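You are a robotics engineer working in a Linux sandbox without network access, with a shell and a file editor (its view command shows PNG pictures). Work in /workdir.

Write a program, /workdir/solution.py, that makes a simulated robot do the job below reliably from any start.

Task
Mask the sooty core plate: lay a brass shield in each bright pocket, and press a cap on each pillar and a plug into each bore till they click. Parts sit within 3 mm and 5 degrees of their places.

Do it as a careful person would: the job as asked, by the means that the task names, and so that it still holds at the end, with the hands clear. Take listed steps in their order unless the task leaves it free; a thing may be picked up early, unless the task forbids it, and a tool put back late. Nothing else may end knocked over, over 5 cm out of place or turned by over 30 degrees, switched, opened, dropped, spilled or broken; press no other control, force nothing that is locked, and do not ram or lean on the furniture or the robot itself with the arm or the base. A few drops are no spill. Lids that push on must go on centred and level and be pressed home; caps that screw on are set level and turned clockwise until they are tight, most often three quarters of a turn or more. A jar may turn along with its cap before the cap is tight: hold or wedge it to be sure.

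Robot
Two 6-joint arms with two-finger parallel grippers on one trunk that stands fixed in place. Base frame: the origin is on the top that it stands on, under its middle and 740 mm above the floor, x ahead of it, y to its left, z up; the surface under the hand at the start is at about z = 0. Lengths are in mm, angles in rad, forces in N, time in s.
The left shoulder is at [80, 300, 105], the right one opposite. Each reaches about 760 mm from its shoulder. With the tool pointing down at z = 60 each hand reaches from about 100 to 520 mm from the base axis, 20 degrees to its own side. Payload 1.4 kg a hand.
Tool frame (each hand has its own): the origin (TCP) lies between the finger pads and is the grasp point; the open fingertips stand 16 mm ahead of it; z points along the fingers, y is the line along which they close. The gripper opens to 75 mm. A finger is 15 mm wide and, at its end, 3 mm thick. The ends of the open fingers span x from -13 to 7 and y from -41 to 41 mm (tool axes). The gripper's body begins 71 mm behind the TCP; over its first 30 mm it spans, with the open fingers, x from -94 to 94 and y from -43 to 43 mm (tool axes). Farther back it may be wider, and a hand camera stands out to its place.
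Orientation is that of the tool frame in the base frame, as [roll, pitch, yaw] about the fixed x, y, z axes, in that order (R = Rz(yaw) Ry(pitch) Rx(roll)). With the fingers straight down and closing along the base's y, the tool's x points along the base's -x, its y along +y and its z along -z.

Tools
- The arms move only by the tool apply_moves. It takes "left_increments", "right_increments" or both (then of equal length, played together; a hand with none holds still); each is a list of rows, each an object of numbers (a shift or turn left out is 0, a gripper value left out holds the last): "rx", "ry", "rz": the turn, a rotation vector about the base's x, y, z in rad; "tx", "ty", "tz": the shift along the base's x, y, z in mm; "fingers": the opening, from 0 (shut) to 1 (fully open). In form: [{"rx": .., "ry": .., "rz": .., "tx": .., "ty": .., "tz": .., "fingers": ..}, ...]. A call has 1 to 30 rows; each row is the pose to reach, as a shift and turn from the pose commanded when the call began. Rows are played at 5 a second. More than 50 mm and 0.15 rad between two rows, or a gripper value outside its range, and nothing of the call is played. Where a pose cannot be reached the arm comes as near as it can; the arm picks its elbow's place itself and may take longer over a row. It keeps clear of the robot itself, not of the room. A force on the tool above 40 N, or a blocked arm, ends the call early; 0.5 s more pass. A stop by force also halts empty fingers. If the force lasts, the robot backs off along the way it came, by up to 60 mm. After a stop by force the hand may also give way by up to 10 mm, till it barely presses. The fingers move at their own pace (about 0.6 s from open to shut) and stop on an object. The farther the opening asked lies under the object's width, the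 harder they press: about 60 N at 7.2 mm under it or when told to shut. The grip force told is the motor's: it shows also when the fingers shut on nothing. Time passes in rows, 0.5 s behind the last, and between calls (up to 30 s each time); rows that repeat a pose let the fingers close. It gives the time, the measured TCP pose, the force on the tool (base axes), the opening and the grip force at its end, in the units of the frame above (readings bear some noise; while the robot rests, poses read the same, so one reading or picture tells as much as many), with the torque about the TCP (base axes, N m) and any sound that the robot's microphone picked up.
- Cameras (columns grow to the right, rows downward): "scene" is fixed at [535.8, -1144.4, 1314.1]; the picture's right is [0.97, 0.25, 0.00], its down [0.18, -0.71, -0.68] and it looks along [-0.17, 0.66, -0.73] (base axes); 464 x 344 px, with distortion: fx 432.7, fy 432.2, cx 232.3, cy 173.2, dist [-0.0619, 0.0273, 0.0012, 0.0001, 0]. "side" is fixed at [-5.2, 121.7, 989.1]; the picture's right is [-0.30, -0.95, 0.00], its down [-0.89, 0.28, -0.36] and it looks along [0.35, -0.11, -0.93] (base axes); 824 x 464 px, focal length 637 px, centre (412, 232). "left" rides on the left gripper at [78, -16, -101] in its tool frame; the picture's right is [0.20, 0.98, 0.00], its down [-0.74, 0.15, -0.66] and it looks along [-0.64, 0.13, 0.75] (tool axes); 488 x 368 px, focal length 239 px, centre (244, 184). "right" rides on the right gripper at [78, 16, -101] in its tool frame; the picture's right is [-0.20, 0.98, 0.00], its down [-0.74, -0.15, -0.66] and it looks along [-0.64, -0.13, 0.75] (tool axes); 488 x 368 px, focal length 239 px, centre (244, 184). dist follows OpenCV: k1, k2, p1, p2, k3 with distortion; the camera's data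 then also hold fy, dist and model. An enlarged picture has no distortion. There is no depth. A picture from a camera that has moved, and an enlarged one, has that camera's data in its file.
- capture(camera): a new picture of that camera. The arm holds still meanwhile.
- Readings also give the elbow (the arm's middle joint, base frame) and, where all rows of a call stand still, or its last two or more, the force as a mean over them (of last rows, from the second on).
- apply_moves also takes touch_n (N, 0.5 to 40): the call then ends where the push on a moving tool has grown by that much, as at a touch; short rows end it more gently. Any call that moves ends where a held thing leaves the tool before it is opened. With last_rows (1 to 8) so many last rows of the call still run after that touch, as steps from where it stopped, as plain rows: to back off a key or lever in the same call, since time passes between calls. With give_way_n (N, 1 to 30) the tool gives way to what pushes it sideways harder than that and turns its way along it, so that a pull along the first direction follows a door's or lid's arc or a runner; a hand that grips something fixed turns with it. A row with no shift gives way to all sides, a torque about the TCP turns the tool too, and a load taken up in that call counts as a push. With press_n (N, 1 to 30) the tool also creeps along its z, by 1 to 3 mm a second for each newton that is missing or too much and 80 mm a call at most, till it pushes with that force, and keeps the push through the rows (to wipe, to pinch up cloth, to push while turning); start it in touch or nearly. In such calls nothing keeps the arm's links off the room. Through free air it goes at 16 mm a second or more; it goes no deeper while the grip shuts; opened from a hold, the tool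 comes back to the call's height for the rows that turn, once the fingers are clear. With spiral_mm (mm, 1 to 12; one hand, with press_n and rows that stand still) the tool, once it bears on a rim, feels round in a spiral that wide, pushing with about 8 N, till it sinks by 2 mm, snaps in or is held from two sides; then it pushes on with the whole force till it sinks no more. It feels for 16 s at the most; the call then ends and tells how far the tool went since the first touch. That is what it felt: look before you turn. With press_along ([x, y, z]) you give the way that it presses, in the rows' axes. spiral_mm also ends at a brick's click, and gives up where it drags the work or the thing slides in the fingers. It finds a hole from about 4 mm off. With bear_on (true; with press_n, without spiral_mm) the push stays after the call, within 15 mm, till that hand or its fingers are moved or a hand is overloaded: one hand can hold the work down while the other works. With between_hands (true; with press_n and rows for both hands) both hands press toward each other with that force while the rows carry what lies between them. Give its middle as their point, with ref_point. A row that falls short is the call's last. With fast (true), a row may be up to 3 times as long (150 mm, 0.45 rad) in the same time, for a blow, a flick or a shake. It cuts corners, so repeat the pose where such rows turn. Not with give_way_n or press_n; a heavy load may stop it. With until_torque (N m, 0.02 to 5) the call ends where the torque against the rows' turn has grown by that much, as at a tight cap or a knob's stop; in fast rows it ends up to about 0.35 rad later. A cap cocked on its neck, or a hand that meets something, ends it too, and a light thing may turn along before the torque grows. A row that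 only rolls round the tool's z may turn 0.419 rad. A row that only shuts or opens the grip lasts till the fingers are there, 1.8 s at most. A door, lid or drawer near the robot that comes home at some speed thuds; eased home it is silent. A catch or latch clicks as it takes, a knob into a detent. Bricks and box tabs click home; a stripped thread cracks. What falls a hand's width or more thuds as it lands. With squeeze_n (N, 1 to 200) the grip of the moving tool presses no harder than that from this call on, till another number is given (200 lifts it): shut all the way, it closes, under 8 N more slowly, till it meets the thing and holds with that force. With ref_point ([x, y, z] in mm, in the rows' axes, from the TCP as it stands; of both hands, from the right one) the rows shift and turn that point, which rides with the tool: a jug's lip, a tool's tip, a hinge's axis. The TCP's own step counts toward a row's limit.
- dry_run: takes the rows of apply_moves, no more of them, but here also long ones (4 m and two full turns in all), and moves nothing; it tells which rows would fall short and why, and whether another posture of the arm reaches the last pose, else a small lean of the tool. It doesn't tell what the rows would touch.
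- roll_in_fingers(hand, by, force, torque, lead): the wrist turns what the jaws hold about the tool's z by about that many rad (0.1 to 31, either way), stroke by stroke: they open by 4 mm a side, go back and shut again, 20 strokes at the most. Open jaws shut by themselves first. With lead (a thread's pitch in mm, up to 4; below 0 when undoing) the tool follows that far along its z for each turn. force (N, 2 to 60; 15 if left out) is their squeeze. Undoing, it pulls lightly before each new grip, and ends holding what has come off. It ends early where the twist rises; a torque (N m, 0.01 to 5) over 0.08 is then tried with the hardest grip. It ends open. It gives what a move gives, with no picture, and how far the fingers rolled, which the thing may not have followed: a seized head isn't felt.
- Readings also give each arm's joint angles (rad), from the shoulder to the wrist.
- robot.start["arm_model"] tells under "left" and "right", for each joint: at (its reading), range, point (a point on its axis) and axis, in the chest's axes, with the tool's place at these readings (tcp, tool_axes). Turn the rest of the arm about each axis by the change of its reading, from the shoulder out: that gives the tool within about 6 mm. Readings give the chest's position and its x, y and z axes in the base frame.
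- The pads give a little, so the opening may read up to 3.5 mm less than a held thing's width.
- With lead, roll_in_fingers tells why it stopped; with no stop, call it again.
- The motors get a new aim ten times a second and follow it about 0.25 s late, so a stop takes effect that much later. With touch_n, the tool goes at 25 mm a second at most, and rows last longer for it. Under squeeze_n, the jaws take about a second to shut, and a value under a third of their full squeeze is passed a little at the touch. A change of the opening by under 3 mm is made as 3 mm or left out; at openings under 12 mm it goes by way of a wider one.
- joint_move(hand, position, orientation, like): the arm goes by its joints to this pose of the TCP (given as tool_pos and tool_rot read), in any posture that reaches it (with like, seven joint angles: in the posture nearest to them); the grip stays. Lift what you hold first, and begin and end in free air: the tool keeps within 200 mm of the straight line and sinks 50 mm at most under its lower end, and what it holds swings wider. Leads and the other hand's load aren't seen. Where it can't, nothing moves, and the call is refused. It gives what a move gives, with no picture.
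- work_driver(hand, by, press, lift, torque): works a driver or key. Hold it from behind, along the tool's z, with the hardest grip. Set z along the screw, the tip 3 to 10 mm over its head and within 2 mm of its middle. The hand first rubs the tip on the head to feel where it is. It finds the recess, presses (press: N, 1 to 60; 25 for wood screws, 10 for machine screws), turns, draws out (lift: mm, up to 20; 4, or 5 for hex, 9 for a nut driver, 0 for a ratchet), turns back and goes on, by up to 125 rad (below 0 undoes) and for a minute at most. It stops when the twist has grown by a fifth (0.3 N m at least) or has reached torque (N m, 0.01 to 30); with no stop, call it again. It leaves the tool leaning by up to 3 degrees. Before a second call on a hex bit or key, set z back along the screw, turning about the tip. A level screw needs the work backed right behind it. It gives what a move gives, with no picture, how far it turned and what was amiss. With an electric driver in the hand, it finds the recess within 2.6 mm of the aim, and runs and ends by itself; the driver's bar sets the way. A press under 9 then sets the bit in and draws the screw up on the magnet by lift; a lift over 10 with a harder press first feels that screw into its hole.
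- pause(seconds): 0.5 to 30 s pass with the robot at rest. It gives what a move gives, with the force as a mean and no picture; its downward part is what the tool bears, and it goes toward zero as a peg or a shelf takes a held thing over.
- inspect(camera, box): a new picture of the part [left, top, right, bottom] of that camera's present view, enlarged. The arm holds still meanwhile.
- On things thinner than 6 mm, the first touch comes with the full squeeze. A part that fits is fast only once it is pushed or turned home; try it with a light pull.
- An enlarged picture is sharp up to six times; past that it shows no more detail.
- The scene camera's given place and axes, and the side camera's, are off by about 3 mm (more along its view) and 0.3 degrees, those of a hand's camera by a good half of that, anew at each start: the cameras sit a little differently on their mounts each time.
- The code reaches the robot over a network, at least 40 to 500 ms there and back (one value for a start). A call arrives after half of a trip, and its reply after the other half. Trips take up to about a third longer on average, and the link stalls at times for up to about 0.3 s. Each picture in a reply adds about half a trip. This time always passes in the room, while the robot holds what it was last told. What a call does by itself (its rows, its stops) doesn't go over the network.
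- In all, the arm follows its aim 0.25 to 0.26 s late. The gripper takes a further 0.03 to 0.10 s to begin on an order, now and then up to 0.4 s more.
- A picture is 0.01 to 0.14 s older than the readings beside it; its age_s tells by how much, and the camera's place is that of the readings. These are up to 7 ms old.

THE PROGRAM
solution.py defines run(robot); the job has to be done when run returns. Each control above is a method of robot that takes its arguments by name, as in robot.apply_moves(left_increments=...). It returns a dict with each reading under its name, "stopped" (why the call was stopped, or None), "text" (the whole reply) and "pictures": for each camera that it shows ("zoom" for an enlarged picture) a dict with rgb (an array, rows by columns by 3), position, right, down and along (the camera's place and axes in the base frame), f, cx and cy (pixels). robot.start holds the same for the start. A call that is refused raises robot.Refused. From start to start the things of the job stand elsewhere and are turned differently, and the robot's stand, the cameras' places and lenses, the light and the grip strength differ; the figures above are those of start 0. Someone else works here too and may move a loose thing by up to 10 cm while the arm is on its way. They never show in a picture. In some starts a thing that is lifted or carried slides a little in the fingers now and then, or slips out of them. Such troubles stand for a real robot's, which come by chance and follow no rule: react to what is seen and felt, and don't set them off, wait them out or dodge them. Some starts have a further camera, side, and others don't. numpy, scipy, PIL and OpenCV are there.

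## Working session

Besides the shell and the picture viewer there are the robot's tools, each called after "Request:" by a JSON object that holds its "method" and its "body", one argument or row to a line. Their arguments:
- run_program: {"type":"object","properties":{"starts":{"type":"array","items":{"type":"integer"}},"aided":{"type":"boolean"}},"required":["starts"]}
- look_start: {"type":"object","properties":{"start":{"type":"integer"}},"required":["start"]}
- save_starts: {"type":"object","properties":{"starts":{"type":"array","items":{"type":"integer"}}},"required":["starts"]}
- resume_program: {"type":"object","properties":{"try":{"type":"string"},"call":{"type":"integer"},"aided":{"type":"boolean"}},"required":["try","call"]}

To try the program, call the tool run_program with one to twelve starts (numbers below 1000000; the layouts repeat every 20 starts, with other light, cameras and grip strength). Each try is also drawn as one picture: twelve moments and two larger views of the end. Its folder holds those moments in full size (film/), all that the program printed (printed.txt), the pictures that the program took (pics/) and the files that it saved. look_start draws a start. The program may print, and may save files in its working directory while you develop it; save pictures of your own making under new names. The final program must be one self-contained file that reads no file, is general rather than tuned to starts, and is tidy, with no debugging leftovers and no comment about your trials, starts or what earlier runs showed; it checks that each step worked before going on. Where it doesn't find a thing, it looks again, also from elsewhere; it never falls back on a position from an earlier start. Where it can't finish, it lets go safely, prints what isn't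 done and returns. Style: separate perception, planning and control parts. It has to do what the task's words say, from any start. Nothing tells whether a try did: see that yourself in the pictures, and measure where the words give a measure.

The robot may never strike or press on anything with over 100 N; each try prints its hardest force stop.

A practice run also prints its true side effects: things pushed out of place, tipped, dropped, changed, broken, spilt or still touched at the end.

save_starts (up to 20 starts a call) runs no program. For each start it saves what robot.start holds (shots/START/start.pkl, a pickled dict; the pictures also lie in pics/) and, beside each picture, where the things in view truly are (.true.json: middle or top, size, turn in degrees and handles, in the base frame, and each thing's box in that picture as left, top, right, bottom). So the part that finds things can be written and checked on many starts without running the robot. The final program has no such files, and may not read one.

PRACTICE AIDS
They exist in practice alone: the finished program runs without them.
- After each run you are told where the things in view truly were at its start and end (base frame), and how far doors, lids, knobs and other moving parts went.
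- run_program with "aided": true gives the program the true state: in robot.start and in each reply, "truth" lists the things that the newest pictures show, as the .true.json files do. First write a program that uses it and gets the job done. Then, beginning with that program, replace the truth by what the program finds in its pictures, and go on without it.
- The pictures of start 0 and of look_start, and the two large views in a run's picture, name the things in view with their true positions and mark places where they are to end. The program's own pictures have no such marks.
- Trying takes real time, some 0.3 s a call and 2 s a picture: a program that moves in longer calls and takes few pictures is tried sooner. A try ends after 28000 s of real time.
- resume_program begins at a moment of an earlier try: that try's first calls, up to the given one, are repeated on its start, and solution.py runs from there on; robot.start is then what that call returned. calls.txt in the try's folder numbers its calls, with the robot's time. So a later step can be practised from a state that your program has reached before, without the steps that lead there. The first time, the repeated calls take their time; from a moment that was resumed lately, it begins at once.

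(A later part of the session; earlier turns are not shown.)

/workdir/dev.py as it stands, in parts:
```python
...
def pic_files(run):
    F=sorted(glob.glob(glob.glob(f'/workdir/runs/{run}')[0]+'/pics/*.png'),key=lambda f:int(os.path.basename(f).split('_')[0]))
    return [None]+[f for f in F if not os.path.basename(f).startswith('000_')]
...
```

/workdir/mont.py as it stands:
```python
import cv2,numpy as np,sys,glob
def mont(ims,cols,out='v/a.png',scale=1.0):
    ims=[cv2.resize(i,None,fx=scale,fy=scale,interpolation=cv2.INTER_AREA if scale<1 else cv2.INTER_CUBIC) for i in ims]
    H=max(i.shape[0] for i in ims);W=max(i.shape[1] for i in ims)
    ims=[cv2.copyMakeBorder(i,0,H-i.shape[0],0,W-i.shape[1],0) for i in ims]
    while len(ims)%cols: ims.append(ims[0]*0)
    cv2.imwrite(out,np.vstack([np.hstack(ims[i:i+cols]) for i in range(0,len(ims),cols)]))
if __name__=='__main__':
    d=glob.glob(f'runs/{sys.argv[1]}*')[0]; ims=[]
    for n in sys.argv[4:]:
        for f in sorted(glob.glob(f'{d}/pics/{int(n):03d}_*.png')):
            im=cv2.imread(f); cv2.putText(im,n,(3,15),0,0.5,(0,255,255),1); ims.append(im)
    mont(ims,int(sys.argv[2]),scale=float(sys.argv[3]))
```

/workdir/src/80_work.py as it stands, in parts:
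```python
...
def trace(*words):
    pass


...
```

Request:
{"method": "run_program", "body": {
  "starts": [0,1,2,3],
  "aided": true
}}

```text
start 0: the program ran to its end; ended at 726 s after 582 calls; force stops 0; side effects: none; picture: runs/012_start0/film.png
truly, at the start (base frame, mm): oblong shield middle [420.0, -321.0, 25.0], turned 122.0 degrees; round shield middle [277.0, 240.0, 25.0], turned -65.0 degrees; pillar cap middle [433.0, 209.0, 24.0], turned -169.0 degrees; pillar cap middle [496.0, 55.0, 24.0], turned -74.0 degrees; pillar cap middle [397.0, 282.0, 24.0], turned 2.0 degrees; wide pillar cap middle [352.0, 123.0, 29.0], turned -102.0 degrees; large bore plug middle [281.0, -165.0, 27.0], turned -93.0 degrees; large bore plug middle [286.0, 137.0, 27.0], turned -38.0 degrees; small bore plug middle [332.0, -162.0, 22.0], turned 89.0 degrees; small bore plug middle [361.0, -303.0, 22.0], turned 136.0 degrees; blue t-shirt middle [343.0, -521.0, 46.0], its own corners (two of the hem, then the upper outer ends) [[386.0, -423.0, 2.0], [367.0, -455.0, 2.0], [303.0, -424.0, 31.0], [317.0, -425.0, 4.0]], the middle of its top edge [322.0, -580.0, 79.0], 12% lying open; sooty core plate middle [372.0, -20.0, 39.0], turned -90.0 degrees; blue kit board middle [372.0, -20.0, 11.0], turned -90.0 degrees
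truly, at the end (base frame, mm): oblong shield middle [372.0, 8.0, 42.0], turned -90.0 degrees; round shield middle [372.0, -48.0, 42.0], turned 117.0 degrees; pillar cap middle [324.0, -100.0, 54.0], turned 148.0 degrees; pillar cap middle [324.0, 60.0, 54.0], turned 51.0 degrees; pillar cap middle [420.0, 60.0, 54.0], turned 62.0 degrees; wide pillar cap middle [420.0, -100.0, 54.0], turned -92.0 degrees; large bore plug middle [372.0, -100.0, 37.0], turned 127.0 degrees; large bore plug middle [372.0, 60.0, 37.0], turned -36.0 degrees; small bore plug middle [322.0, -20.0, 37.0], turned 162.0 degrees; small bore plug middle [422.0, -21.0, 37.0], turned -93.0 degrees; blue t-shirt middle [343.0, -521.0, 46.0], its own corners (two of the hem, then the upper outer ends) [[386.0, -423.0, 2.0], [367.0, -455.0, 2.0], [303.0, -424.0, 31.0], [317.0, -425.0, 4.0]], the middle of its top edge [322.0, -580.0, 79.0], 12% lying open; folded blue t-shirt middle [381.0, -799.0, 29.0], turned -89.0 degrees; folded blue t-shirt middle [398.0, -794.0, 9.0], turned -91.0 degrees
All ten parts are seated.
cpu 49

start 1: the program ran to its end; ended at 1042 s after 846 calls; force stops 1, the hardest at 40 N; side effects: none; picture: runs/012_start1/film.png
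truly, at the start (base frame, mm): oblong shield middle [256.0, -218.0, 25.0], turned -175.0 degrees; round shield middle [365.0, 201.0, 25.0], turned -112.0 degrees; pillar cap middle [427.0, 223.0, 24.0], turned -63.0 degrees; pillar cap middle [520.0, -106.0, 17.0], turned -2.0 degrees; pillar cap middle [278.0, 175.0, 24.0], turned 99.0 degrees; wide pillar cap middle [495.0, -30.0, 29.0], turned -112.0 degrees; large bore plug middle [469.0, -260.0, 27.0], turned -151.0 degrees; large bore plug middle [361.0, 288.0, 27.0], turned -18.0 degrees; small bore plug middle [484.0, 44.0, 22.0], turned 167.0 degrees; small bore plug middle [268.0, -93.0, 22.0], turned -79.0 degrees; blue t-shirt middle [343.0, -521.0, 46.0], its own corners (two of the hem, then the upper outer ends) [[386.0, -423.0, 2.0], [367.0, -455.0, 2.0], [303.0, -424.0, 31.0], [317.0, -425.0, 4.0]], the middle of its top edge [322.0, -580.0, 79.0], 12% lying open; sooty core plate middle [372.0, -20.0, 39.0], turned -90.0 degrees; blue kit board middle [372.0, -20.0, 11.0], turned -90.0 degrees
truly, at the end (base frame, mm): oblong shield middle [372.0, 8.0, 42.0], turned -90.0 degrees; round shield middle [372.0, -48.0, 42.0], turned 79.0 degrees; pillar cap middle [420.0, 60.0, 54.0], turned 78.0 degrees; pillar cap middle [324.0, 60.0, 54.0], turned 163.0 degrees; pillar cap middle [324.0, -100.0, 54.0], turned 139.0 degrees; wide pillar cap middle [420.0, -100.0, 54.0], turned -64.0 degrees; large bore plug middle [372.0, -100.0, 37.0], turned -55.0 degrees; large bore plug middle [372.0, 60.0, 37.0], turned -37.0 degrees; small bore plug middle [422.0, -20.0, 37.0], turned 74.0 degrees; small bore plug middle [322.0, -20.0, 37.0], turned -140.0 degrees; blue t-shirt middle [343.0, -521.0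, 46.0], its own corners (two of the hem, then the upper outer ends) [[386.0, -423.0, 2.0], [367.0, -455.0, 2.0], [303.0, -424.0, 31.0], [317.0, -425.0, 4.0]], the middle of its top edge [322.0, -580.0, 79.0], 12% lying open; folded blue t-shirt middle [381.0, -799.0, 29.0], turned -89.0 degrees; folded blue t-shirt middle [398.0, -794.0, 9.0], turned -91.0 degrees
Not done: 1 x small plug
cpu 67

start 2: the program ran to its end; ended at 942 s after 844 calls; force stops 0; side effects: none; picture: runs/012_start2/film.png
truly, at the start (base frame, mm): oblong shield middle [300.0, -244.0, 25.0], turned 91.0 degrees; round shield middle [368.0, 266.0, 25.0], turned 68.0 degrees; pillar cap middle [277.0, 208.0, 24.0], turned -154.0 degrees; pillar cap middle [487.0, -121.0, 24.0], turned 178.0 degrees; pillar cap middle [463.0, 266.0, 24.0], turned 40.0 degrees; wide pillar cap middle [492.0, 140.0, 29.0], turned -16.0 degrees; large bore plug middle [284.0, -162.0, 27.0], turned -133.0 degrees; large bore plug middle [312.0, 250.0, 27.0], turned -90.0 degrees; small bore plug middle [356.0, -196.0, 22.0], turned -150.0 degrees; small bore plug middle [377.0, -280.0, 22.0], turned 168.0 degrees; blue t-shirt middle [343.0, -521.0, 46.0], its own corners (two of the hem, then the upper outer ends) [[386.0, -423.0, 2.0], [367.0, -455.0, 2.0], [303.0, -424.0, 31.0], [317.0, -425.0, 4.0]], the middle of its top edge [322.0, -580.0, 79.0], 12% lying open; sooty core plate middle [372.0, -20.0, 39.0], turned -90.0 degrees; blue kit board middle [372.0, -20.0, 11.0], turned -90.0 degrees
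truly, at the end (base frame, mm): oblong shield middle [372.0, 8.0, 42.0], turned 90.0 degrees; round shield middle [372.0, -49.0, 42.0], turned -128.0 degrees; pillar cap middle [420.0, 60.0, 54.0], turned 84.0 degrees; pillar cap middle [324.0, -100.0, 54.0], turned 122.0 degrees; pillar cap middle [324.0, 60.0, 54.0], turned 65.0 degrees; wide pillar cap middle [420.0, -100.0, 54.0], turned -48.0 degrees; large bore plug middle [372.0, -100.0, 37.0], turned -76.0 degrees; large bore plug middle [372.0, 60.0, 37.0], turned -111.0 degrees; small bore plug middle [322.0, -20.0, 37.0], turned -132.0 degrees; small bore plug middle [422.0, -20.0, 37.0], turned -94.0 degrees; blue t-shirt middle [343.0, -521.0, 46.0], its own corners (two of the hem, then the upper outer ends) [[386.0, -423.0, 2.0], [367.0, -455.0, 2.0], [303.0, -424.0, 31.0], [317.0, -425.0, 4.0]], the middle of its top edge [322.0, -580.0, 79.0], 12% lying open; folded blue t-shirt middle [381.0, -799.0, 29.0], turned -89.0 degrees; folded blue t-shirt middle [398.0, -794.0, 9.0], turned -91.0 degrees
All ten parts are seated.
cpu 76

start 3: the program ran to its end; ended at 1568 s after 1384 calls; force stops 0; side effects: none; picture: runs/012_start3/film.png
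truly, at the start (base frame, mm): oblong shield middle [380.0, -263.0, 25.0], turned 73.0 degrees; round shield middle [380.0, 208.0, 25.0], turned -90.0 degrees; pillar cap middle [465.0, 231.0, 24.0], turned -136.0 degrees; pillar cap middle [424.0, -160.0, 24.0], turned -33.0 degrees; pillar cap middle [361.0, 261.0, 24.0], turned -36.0 degrees; wide pillar cap middle [532.0, -12.0, 15.0], turned 92.0 degrees; large bore plug middle [285.0, -235.0, 27.0], turned 2.0 degrees; large bore plug middle [308.0, 193.0, 27.0], turned 98.0 degrees; small bore plug middle [481.0, 41.0, 22.0], turned 86.0 degrees; small bore plug middle [309.0, -314.0, 22.0], turned 169.0 degrees; blue t-shirt middle [343.0, -521.0, 46.0], its own corners (two of the hem, then the upper outer ends) [[386.0, -423.0, 2.0], [367.0, -455.0, 2.0], [303.0, -424.0, 31.0], [317.0, -425.0, 4.0]], the middle of its top edge [322.0, -580.0, 79.0], 12% lying open; sooty core plate middle [372.0, -20.0, 39.0], turned -90.0 degrees; blue kit board middle [372.0, -20.0, 11.0], turned -90.0 degrees
truly, at the end (base frame, mm): oblong shield middle [372.0, 8.0, 42.0], turned -89.0 degrees; round shield middle [372.0, -48.0, 42.0], turned 101.0 degrees; pillar cap middle [420.0, 60.0, 54.0], turned 103.0 degrees; pillar cap middle [324.0, -100.0, 54.0], turned -85.0 degrees; pillar cap middle [324.0, 60.0, 54.0], turned -167.0 degrees; wide pillar cap middle [420.0, -100.0, 54.0], turned -90.0 degrees; large bore plug middle [372.0, -100.0, 37.0], turned 58.0 degrees; large bore plug middle [372.0, 60.0, 37.0], turned 131.0 degrees; small bore plug middle [423.0, -21.0, 43.0], turned 147.0 degrees; small bore plug middle [322.0, -20.0, 37.0], turned -54.0 degrees; blue t-shirt middle [343.0, -521.0, 46.0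], its own corners (two of the hem, then the upper outer ends) [[386.0, -423.0, 2.0], [367.0, -455.0, 2.0], [303.0, -424.0, 31.0], [317.0, -425.0, 4.0]], the middle of its top edge [322.0, -580.0, 79.0], 12% lying open; folded blue t-shirt middle [381.0, -799.0, 29.0], turned -89.0 degrees; folded blue t-shirt middle [398.0, -794.0, 9.0], turned -91.0 degrees
Not done: 1 x small plug
cpu 99
```

```bash
cd /workdir; cat > tr.sh <<'EOF'
#!/bin/bash
# brief trace: transfers, presses, troubles
for r in runs/$1*; do echo "== $r"; grep -E "TROUBLE|blocked|hidden|reply [a-z]|Traceback|Error" $r/trace.txt | cut -c1-${2:-150}; echo "transfers $(grep -c TRANSFER $r/trace.txt) presses $(grep -c PRESS $r/trace.txt) searches $(grep -c search $r/trace.txt)"; done
EOF
chmod +x tr.sh; ./tr.sh 012
```

```text
== runs/012_start0
[318 p139 t391]   reply stopped in row 5 (right hand): the held thing left the tool; the commanded pose is now the measured one stopped in row 5 (righ
[318 p139 t391] TROUBLE the right arm stopped in row 5 (right hand): the held thing left the tool; the commanded pose is now the measured one
[516 p213 t639] TROUBLE the small plug does not show in the fingers as it should
transfers 14 presses 8 searches 0
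== runs/012_start1
[256 p122 t310] TROUBLE the cap does not show in the fingers as it should
[281 p131 t342] TROUBLE the cap does not show in the fingers as it should
[514 p232 t630] TROUBLE the small plug does not show in the fingers as it should
[548 p245 t673] TROUBLE the small plug does not show in the fingers as it should
[611 p264 t739] blocked [ 0.78  0.89 13.58] 0.47 [ 1.5 -0.5  4.3]
[655 p278 t784] TROUBLE the small plug has not gone home
[676 p285 t816] TROUBLE the small plug has not gone home
[723 p301 t893] TROUBLE the small plug has not gone home
[737 p305 t911]   reply stopped in row 3 (right hand): the force on the tool passed its limit at 40 N (the readings are from after the stop); the comm
[737 p305 t911] TROUBLE the right arm stopped in row 3 (right hand): the force on the tool passed its limit at 40 N (the readings are from after the s
[760 p312 t931] TROUBLE the small plug has not gone home
[785 p319 t961] TROUBLE the small plug has not gone home
[813 p326 t996] TROUBLE the small plug has not gone home
[839 p333 t1027] TROUBLE the small plug has not gone home
transfers 16 presses 16 searches 2
== runs/012_start2
[177 p84 t181] blocked [0.67 1.22 8.04] 1.05 [0.7 0.9 5.5]
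[193 p87 t194] blocked [0.6  2.05 7.62] 0.82 [1.3 0.8 6.6]
[213 p90 t210] blocked [ 0.95 -0.4   7.4 ] 1.51 [-3.5 -3.1  3.2]
[241 p96 t232] blocked [-0.44 -0.63  7.88] 1.42 [2.3 2.6 5.8]
[268 p102 t252] blocked [0.43 2.46 8.69] 0.81 [-0.4 -1.2  3.6]
[289 p105 t269] blocked [ 0.95 -1.07  7.59] 1.06 [-4.1 -5.1  3.1]
[291 p105 t271] TROUBLE the oblong shield does not go onto its seat
[335 p118 t316] blocked [-0.07  1.66  9.89] 0.76 [-3.5 -3.3  3.5]
[707 p276 t760] TROUBLE the small plug does not show in the fingers as it should
transfers 18 presses 8 searches 2
== runs/012_start3
[128 p58 t146] blocked [0.26 0.4  4.27] 0.70 [0.1 1.2 3.9]
[205 p78 t219] TROUBLE the wide cap does not show in the fingers as it should
[416 p166 t488]   reply stopped in row 8 (left hand): the held thing left the tool; the commanded pose is now the measured one heard: thud / stopped i
[416 p166 t488] TROUBLE the left arm stopped in row 8 (left hand): the held thing left the tool; the commanded pose is now the measured one
[571 p223 t655] blocked [ 1.55 -2.55 13.54] 0.35 [-2.3  0.9  5.4]
[671 p255 t767] TROUBLE the small plug does not show in the fingers as it should
[715 p268 t820] TROUBLE the small plug does not show in the fingers as it should
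[769 p281 t881] blocked [-1.22 -0.04 13.49] 1.50 [ 1.4 -1.   6.3]
[802 p287 t906] blocked [-1.12  4.62 14.21] 0.17 [ 0.  -1.   4.1]
[835 p293 t930] blocked [ 0.58  1.75 13.62] 0.79 [-0.1 -0.6  3.5]
[858 p296 t949] blocked [-0.54  1.19 14.71] 0.76 [ 1.7 -2.1  4.9]
[891 p302 t973] blocked [-2.11  6.57 13.89] 0.86 [ 0.6 -0.1  4.3]
[942 p316 t1014] TROUBLE the small plug has not gone home
[1008 p341 t1098] TROUBLE the small plug does not show in the fingers as it should
[1040 p354 t1139] TROUBLE the small plug does not show in the fingers as it should
[1069 p367 t1178] TROUBLE the small plug does not show in the fingers as it should
[1094 p377 t1215] TROUBLE the small plug does not show in the fingers as it should
[1125 p390 t1255] TROUBLE the small plug does not show in the fingers as it should
[1155 p403 t1295] TROUBLE the small plug does not show in the fingers as it should
[1186 p416 t1336] TROUBLE the small plug does not show in the fingers as it should
[1214 p428 t1383] TROUBLE the small plug does not show in the fingers as it should
[1245 p441 t1425] TROUBLE the small plug does not show in the fingers as it should
[1333 p466 t1511] blocked [-0.84 -3.77 13.8 ] 0.80 [0.7 1.2 4.8]
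[1378 p477 t1559] TROUBLE the small plug has not gone home
transfers 28 presses 9 searches 1
```

```bash
cd /workdir; cat > seg.sh <<'EOF'
#!/bin/bash
# seg.sh RUN from to  (call numbers)
awk -v a=$2 -v b=$3 '{n=substr($1,2)+0} n>=a && n<=b' runs/$1/trace.txt | grep -v "${4:-travel}" | sed 's/  */ /g' | cut -c1-150
EOF
chmod +x seg.sh; ./seg.sh 012_start3 645 672; ./seg.sh 012_start3 985 1041;  ./seg.sh 012_start1 240 257; ./seg.sh 012_start3 185 206
```

```text
[654 p247 t748] at grasp False [ 1.84 -1.84 0.01 -0. 0.01 -0.01]
[655 p247 t749] shut 18.50 26.80
[657 p248 t750] look right 0.81 202.13 [-0.18 0.23 0.02]
[658 p249 t750] load [-0.42 0.21 -0.61] [0.05 1.38 0.26] 0.69 0.90 gap 18.50
[662 p251 t762] look right 0.86 106.31 [-0.75 1.05 0.03]
[663 p252 t762] load [-0.24 -0.03 0.46] [-0.06 -0.28 0.03] 0.71 0.76 gap 18.50
[663 p252 t762] over seat [-0.94 2.8 24.52] 0.53
[670 p254 t767] look right 0.90 76.28 [ 0.09 -0.41 -0.5 ]
[671 p255 t767] load [ 0.24 0.03 -0.39] [0.17 0.32 0.01] 0.63 0.62 gap 18.50
[671 p255 t767] TROUBLE the small plug does not show in the fingers as it should
[986 p330 t1069] look left 0.81 115.41 [ 0.47 -0.27 -0.15]
[987 p331 t1069] again small plug [-0.57 1.44 0.19] 90.70 0.77 0.86
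[987 p331 t1069] settled [-77.47 207.98 22.5 ] 90.00 0.77
[987 p331 t1069] TRANSFER small plug left 3.94 from [-90.03 200.73 22.5 ] 90.00 lean -40.00 50.00 to [50. 0. 22.] [45.85 7.19 56.66] 
[990 p332 t1078] look left 0.92 182.18 [0.09 0.65 0.11]
[991 p333 t1078] again small plug [ 0.25 -0.06 -0.22] 91.92 0.73 0.93
[991 p333 t1078] settled [-77.26 207.96 22.49] 90.00 0.73
[993 p333 t1081] at grasp True [ 0.62 -1.06 -1.15 0. 0. 0. ]
[994 p333 t1082] shut 18.80 28.50
[996 p334 t1084] look left 0.90 174.27 [ 0.11 -0.61 0.29]
[997 p335 t1084] load [-0.14 0.08 1.61] [0.34 1.61 0.35] 0.70 0.92 gap 18.80
[1001 p337 t1094] look left 0.83 94.78 [-0.53 -0.72 0.25]
[1002 p338 t1094] load [ 0.31 -0.09 -0.68] [ 0.17 -1.01 0.24] 0.70 0.72 gap 18.80
[1002 p338 t1094] over seat [-0.74 1.06 24.52] 0.57
[1007 p340 t1098] look left 0.82 62.26 [ 0.08 0.18 -0.05]
[1008 p341 t1098] load [-0.18 0.02 0.24] [0.22 1.2 0.15] 0.67 0.46 gap 18.80
[1008 p341 t1098] TROUBLE the small plug does not show in the fingers as it should
[1017 p342 t1116] look left 0.90 172.31 [-0.05 -0.39 0.24]
[1018 p343 t1116] again small plug [ 1.12 -3.16 -0.18] 91.64 0.74 0.93
[1018 p343 t1116] settled [-77.21 206.85 22.5 ] 90.00 0.74
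[1019 p344 t1116] look left 0.90 172.45 [-0.04 -0.37 0.23]
[1019 p344 t1116] TRANSFER small plug left 3.96 from [-89.75 199.57 22.5 ] 90.00 lean -40.00 50.00 to [50. 0. 22.] [41.7 0. 56.66] 
[1021 p345 t1118] look left 0.91 178.18 [ 0.2 0.16 -0.06]
[1022 p346 t1118] again small plug [-0.01 0.07 -0.24] 91.95 0.75 0.93
[1022 p346 t1118] settled [-77.27 206.94 22.5 ] 90.00 0.75
[1025 p346 t1122] at grasp True [-0.19 -0.08 -0.48 0. 0. -0. ]
[1026 p346 t1124] shut 19.00 18.50
[1028 p347 t1125] look left 0.91 175.71 [ 0.24 -0.05 0.06]
[1029 p348 t1125] load [-0.34 -0.01 1.91] [0.37 1.74 0.1 ] 0.69 0.93 gap 18.80
[1033 p350 t1136] look left 0.86 65.72 [-0.7 -0.92 -0.1 ]
[1034 p351 t1136] load [-0.02 -0.01 0.04] [0.35 0.08 0.16] 0.71 0.69 gap 18.80
[1034 p351 t1136] over seat [-2.82 0.01 23.07] 0.53
[1039 p353 t1139] look left 0.93 48.48 [-0.22 -0.19 -0.17]
[1040 p354 t1139] load [ 0.39 -0.06 -0.78] [ 0.14 -1.1 0.23] 0.74 0.42 gap 18.80
[1040 p354 t1139] TROUBLE the small plug does not show in the fingers as it should
[243 p115 t292] look right 0.87 385.35 [0.3 0.16 0.03]
[244 p116 t292] again cap [-0.31 -0.09 -1.5 ] 0.15 0.86 0.98
[244 p116 t292] settled [-47.99 -80.11 37.21] 0.15 0.86
[244 p116 t292] pressed [ 0.01 -0.11 0.11]
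[244 p116 t292] TRANSFER cap right 7.70 from [148.78 -86.67 17.27] 114.33 lean 15.67 40.00 to None [-90.41 154.29 31.52] 
[246 p117 t298] look right 0.97 37.69 [-0.44 0.5 -0.23]
[247 p118 t298] again cap [0.02 2.78 0.11] 113.88 0.71 0.82
[247 p118 t298] settled [133.81 -82.5 23.93] 113.88 0.71
[249 p118 t302] at grasp True [-0.71 -0.15 -0.43 0. -0. 0. ]
[250 p118 t303] shut 22.90 28.40
[252 p119 t304] look right 0.99 40.67 [-0.58 0.41 -0.41]
[253 p120 t304] load [ 0.34 -0.03 -0.71] [ 0.33 0.09 -0.39] 0.86 0.67 gap 22.90
[255 p121 t310] look right 0.82 112.74 [ 0.5 -0.18 -0.36]
[256 p122 t310] load [-0.08 -0.01 0.1 ] [ 0.25 -0.17 -0.31] 0.81 0.65 gap 22.90
[256 p122 t310] TROUBLE the cap does not show in the fingers as it should
[186 p70 t191] entered [-0.63 1.52 3.12] 0.60 [0.9 1. 1.2]
[187 p70 t193] sunk [-0.83 1.6 -2.36] 0.07 [3.2 3.3 1.2]
[191 p71 t196] look right 0.73 178.13 [0.23 0.15 0.1 ]
[192 p72 t196] again oblong shield [ 0.74 -1.36 2.69] 1.09 0.88 0.98
[192 p72 t196] settled [ 0.04 28.09 30. ] 0.00 0.68
[192 p72 t196] TRANSFER wide cap right 7.04 from [159.98 8.19 15. ] 90.00 lean 30.00 30.00 to None [ -90.25 -154.56 35.16] 
[194 p73 t204] look right 0.99 27.60 [-0.33 0.15 -0.27]
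[195 p74 t204] again wide cap [ 0.74 -0.93 0.16] 89.82 0.76 0.84
[195 p74 t204] settled [144.35 6.62 14.98] 90.00 0.76
[197 p74 t207] at grasp True [ 0.45 0.95 0.32 0. -0. 0. ]
[198 p74 t208] shut 28.80 30.10
[200 p75 t210] look right 0.99 27.72 [-0.39 0.17 -0.27]
[201 p76 t210] load [-0.08 -0.12 -0.72] [ 0.35 0.24 -0.07] 0.92 0.66 gap 28.80
[204 p77 t219] look right 0.74 191.41 [-0.34 -0.12 -0.07]
[205 p78 t219] load [ 0.14 -0.02 -0.17] [ 0.14 -0.02 -0.06] 0.89 0.63 gap 28.80
[205 p78 t219] TROUBLE the wide cap does not show in the fingers as it should
```

```bash
cd /workdir; cat > pv.py <<'EOF'
import sys,glob,cv2,os
from mont import mont
from dev import pic_files
ims=[]
for a in sys.argv[1:]:
    if not a.isdigit(): F=pic_files(a); continue
    im=cv2.imread(F[int(a)]); im=cv2.resize(im,(488,368),interpolation=cv2.INTER_AREA); cv2.putText(im,a,(4,16),0,.6,(0,255,255),2); ims.append(im)
mont(ims,3)
EOF
python pv.py 012_start3 254 255 341 78 012_start1 122 232 && echo ok
```

```text
ok
```

View /workdir/v/a.png

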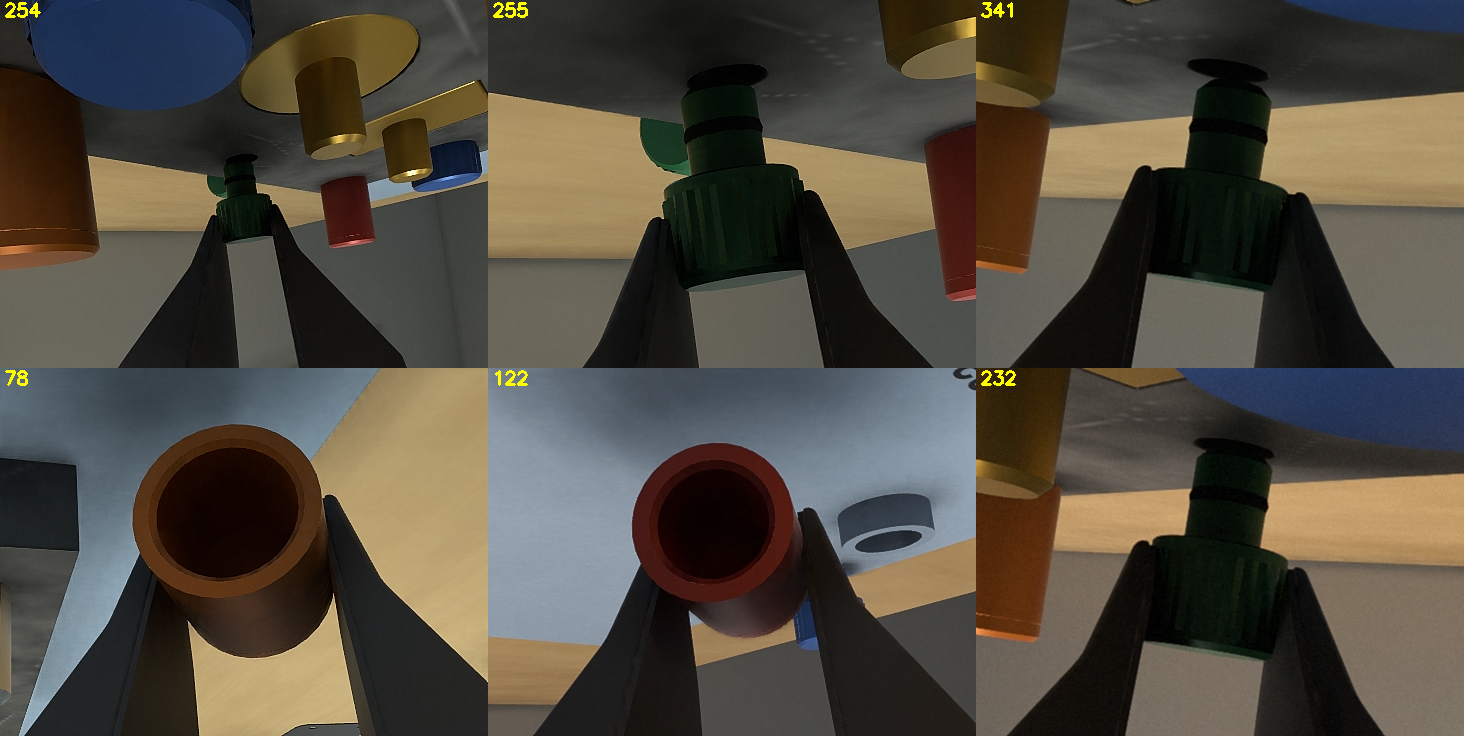

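```bash
cd /workdir; ./seg.sh 012_start3 735 945 "travel\|load" | cut -c1-110; ./seg.sh 012_start1 585 737 "travel\|load\|look\|settled"
```

```text
[739 p273 t852] at grasp False [ 1.67 -1.32 0.91 0.01 0.01 0. ]
[740 p273 t853] shut 18.50 28.60
[742 p274 t855] look right 0.85 198.08 [ 0.02 -0.02 0.1 ]
[747 p277 t862] look right 0.82 187.40 [-0.63 0.45 0.02]
[748 p278 t862] over seat [-0.14 1.37 24.12] 0.42
[758 p280 t870] look right 0.81 146.57 [ 0.27 -0.57 -0.31]
[759 p281 t870] over seat [-0.01 0.48 15.12] 0.75
[769 p281 t881] blocked [-1.22 -0.04 13.49] 1.50 [ 1.4 -1. 6.3]
[781 p283 t890] look right 0.81 160.78 [ 0.34 -0.27 -0.11]
[782 p284 t890] over seat [-0.44 3.8 16.71] 1.00
[791 p286 t896] look right 0.83 150.33 [ 0.14 -0.1 -0.04]
[792 p287 t896] over seat [-2.38 2.73 17.28] 0.97
[802 p287 t906] blocked [-1.12 4.62 14.21] 0.17 [ 0. -1. 4.1]
[814 p289 t915] look right 0.79 147.93 [0.17 0.26 0.01]
[815 p290 t915] over seat [ 0.14 1.29 15.38] 1.00
[824 p292 t921] look right 0.81 102.89 [-0.08 0.03 -0.22]
[825 p293 t921] over seat [-3.02 -0.03 14.62] 1.27
[835 p293 t930] blocked [ 0.58 1.75 13.62] 0.79 [-0.1 -0.6 3.5]
[847 p295 t939] look right 0.80 163.13 [ 0.65 -0.31 0.33]
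[848 p296 t939] over seat [ 0.58 0.97 16.8 ] 0.36
[858 p296 t949] blocked [-0.54 1.19 14.71] 0.76 [ 1.7 -2.1 4.9]
[870 p298 t958] look right 0.80 146.94 [ 0.13 -0.17 -0.19]
[871 p299 t958] over seat [-2.47 4.65 15.32] 0.97
[880 p301 t964] look right 0.80 109.61 [ 0.29 -0.22 0.17]
[881 p302 t964] over seat [-4.04 4.47 14.44] 1.53
[891 p302 t973] blocked [-2.11 6.57 13.89] 0.86 [ 0.6 -0.1 4.3]
[903 p304 t983] look right 0.81 148.12 [ 0.17 -0.2 -0.33]
[904 p305 t983] over seat [-0.7 -2.28 16.41] 1.27
[913 p307 t989] look right 0.82 114.33 [-0.15 0.04 0.15]
[914 p308 t989] over seat [-0.85 -1.83 15.37] 1.19
[916 p308 t991] entered [-0.07 -1.14 10.9 ] 1.17 [-2.2 -1. 1. ]
[917 p308 t993] sunk [ 0.35 -0.83 9.54] 0.65 [-2.8 -0.4 1.9]
[921 p309 t996] look right 0.89 102.77 [ 0.31 -0.43 0.04]
[922 p310 t996] again small plug [ 0.67 -0.25 -0.58] 0.53 0.78 0.75
[922 p310 t996] settled [-50.21 0.07 31.45] 0.53 0.78
[922 p310 t996] PRESS small plug right 0.00 -0.00
[925 p312 t1001] look right 0.90 166.27 [ 0.14 -0.25 0.52]
[926 p313 t1001] again small plug [-0.08 -0.12 -0.41] 0.65 0.64 0.97
[926 p313 t1001] settled [-50.14 0.06 31.05] 0.65 0.64
[937 p313 t1012] press 9.00 [-4.34 5.07 3.54] [1.7 1.9 9.1]
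[941 p315 t1014] look right 0.91 161.12 [ 0.24 -0.38 -0.11]
[942 p316 t1014] again small plug [ 0.05 0.53 -3.77] 1.17 0.54 0.96
[942 p316 t1014] settled [-50.31 0.19 27.28] 1.17 0.54
[942 p316 t1014] pressed [-0.31 0.19 5.28]
[942 p316 t1014] TROUBLE the small plug has not gone home
[945 p317 t1017] look right 0.89 144.37 [ 0.35 -0.23 0.28]
[945 p317 t1017] PRESS small plug right 0.00 -0.00
[585 p258 t719] sunk [ 0.29 -0.75 10.08] 0.47 [ 5.6 -2.5 1.7]
[593 p261 t724] over seat [-1.41 -1.46 16.94] 0.73
[594 p261 t725] entered [-0.07 -1.44 11.52] 0.49 [0. 0.3 0.8]
[595 p261 t726] sunk [-0.54 -1.86 10.44] 0.36 [5.6 0.5 2.2]
[601 p264 t730] over seat [ 0.31 2.01 15.9 ] 0.90
[611 p264 t739] blocked [ 0.78 0.89 13.58] 0.47 [ 1.5 -0.5 4.3]
[620 p267 t745] over seat [-0.64 0.09 16.65] 0.17
[622 p267 t748] entered [-0.63 -1.03 11.63] 0.34 [-1.9 0.8 0.9]
[623 p267 t749] sunk [ 0.05 -0.75 10.27] 0.60 [ 4.3 -1.3 1.6]
[631 p270 t754] over seat [-1.27 -2.44 16.57] 1.76
[633 p270 t757] entered [-0.43 -1.51 11.06] 0.01 [ 6.8 -0.8 3.7]
[634 p270 t758] sunk [-0.24 -1.62 9.8 ] 0.23 [ 6.7 -0.7 2.9]
[639 p272 t762] again small plug [ 0.15 0.46 -0.13] 0.20 0.68 0.84
[639 p272 t762] PRESS small plug left 0.22 -10.00
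[644 p275 t771] again small plug [-0.07 0.12 -0.08] 0.46 0.61 0.94
[648 p275 t777] press 9.00 [1.59 4.11 4.76] [ 0.3 -0.5 9.5]
[649 p275 t779] press 15.00 [0.35 5.1 3.2 ] [ 1.4 -1.8 15.3]
[650 p275 t781] press 21.00 [-1.34 5.99 -0.03] [ 0.5 0.2 19.5]
[655 p278 t784] again small plug [ 0.68 1.11 -2.62] 4.93 0.62 0.97
[655 p278 t784] pressed [-0.25 0.27 6.97]
[655 p278 t784] TROUBLE the small plug has not gone home
[658 p279 t787] PRESS small plug right 0.29 -10.00
[663 p282 t798] again small plug [ 0.32 -0.01 -0.43] 5.71 0.69 0.96
[667 p282 t805] press 9.00 [-1.79 1.14 3.92] [0.1 0.8 9.4]
[668 p282 t807] press 15.00 [-2.57 1.07 2.93] [ 1.7 2.1 15.8]
[669 p282 t808] press 21.00 [-4.84 0.62 0.54] [ 0.4 0.4 20.9]
[670 p282 t810] press 26.00 [-5.74 0.13 -0.86] [ 0.3 0.6 27.3]
[671 p282 t812] press 31.00 [-7.32 -0.49 -5.4 ] [ 0.2 0.2 29. ]
[676 p285 t816] again small plug [-1.66 -0.35 -0.87] 3.53 0.72 0.97
[676 p285 t816] pressed [-0.02 0.15 5.64]
[676 p285 t816] TROUBLE the small plug has not gone home
[680 p287 t819] identify wide cap [ 47.88 -80.17 53.77] 0.12 0.86 0.25 True
[680 p287 t819] search
[685 p289 t834] identify wide cap [ 48.37 -80.78 53.23] 0.60 0.90 0.99 True
[685 p289 t834] PRESS wide cap right 0.43 -5.00
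[691 p292 t849] again wide cap [-0.2 0.64 0.95] 0.08 0.85 0.95
[696 p292 t856] press 9.00 [-0.53 -0.96 -1.03] [-1.6 -1.9 9.1]
[697 p292 t858] press 15.00 [-0.94 -1.06 -1.74] [-0.2 0.7 16.4]
[698 p292 t859] press 21.00 [-1.57 -0.74 -2.47] [-0.8 -1. 21.2]
[699 p292 t861] press 26.00 [-3.33 -1.49 -4.56] [ 0.4 0.4 26.2]
[700 p292 t863] press 31.00 [-3.94 -2.07 -8.83] [-0.5 -0.3 29.8]
[701 p292 t864] press 35.00 [-4.27 -2.07 -9.36] [ 0.5 0.7 37.3]
[706 p295 t868] again wide cap [-0.02 -0.02 -0.18] 0.13 0.82 0.96
[706 p295 t868] pressed [ 0.12 -0.16 0.28]
[706 p295 t868] PRESS small plug right 0.26 -10.00
[711 p298 t877] again small plug [-0.15 -0.41 -1.62] 3.21 0.52 0.96
[715 p298 t884] press 9.00 [-1.14 -4.08 3.42] [ 0.4 -0.3 10.1]
[716 p298 t886] press 15.00 [-1.06 -5.24 2.14] [ 2.4 0.1 16.4]
[717 p298 t887] press 21.00 [-1.75 -5.7 1.01] [-1.4 -1.1 21. ]
[718 p298 t889] press 26.00 [-3.08 -6.93 -3.16] [ 0.3 -0.1 25.3]
[723 p301 t893] again small plug [ 0.99 -0.62 1.63] 2.04 0.56 0.96
[723 p301 t893] pressed [-0.1 0.16 5.64]
[723 p301 t893] TROUBLE the small plug has not gone home
[726 p302 t896] PRESS small plug right 0.34 15.00
[730 p305 t901] again small plug [ 0.42 -0.36 -1.21] 3.61 0.80 0.97
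[734 p305 t907] press 9.00 [ 1.3 -2.68 4.38] [0.1 0.9 8.9]
[735 p305 t908] press 15.00 [-0.79 -3. 2.87] [-0.4 -0.5 14.3]
[736 p305 t910] press 21.00 [-1.38 -3.62 1.68] [ 1. 1.6 21.1]
[737 p305 t911] reply stopped in row 3 (right hand): the force on the tool passed its limit at 40 N (the readings are from after the stop); the comman
[737 p305 t911] TROUBLE the right arm stopped in row 3 (right hand): the force on the tool passed its limit at 40 N (the readings are from after the s
```

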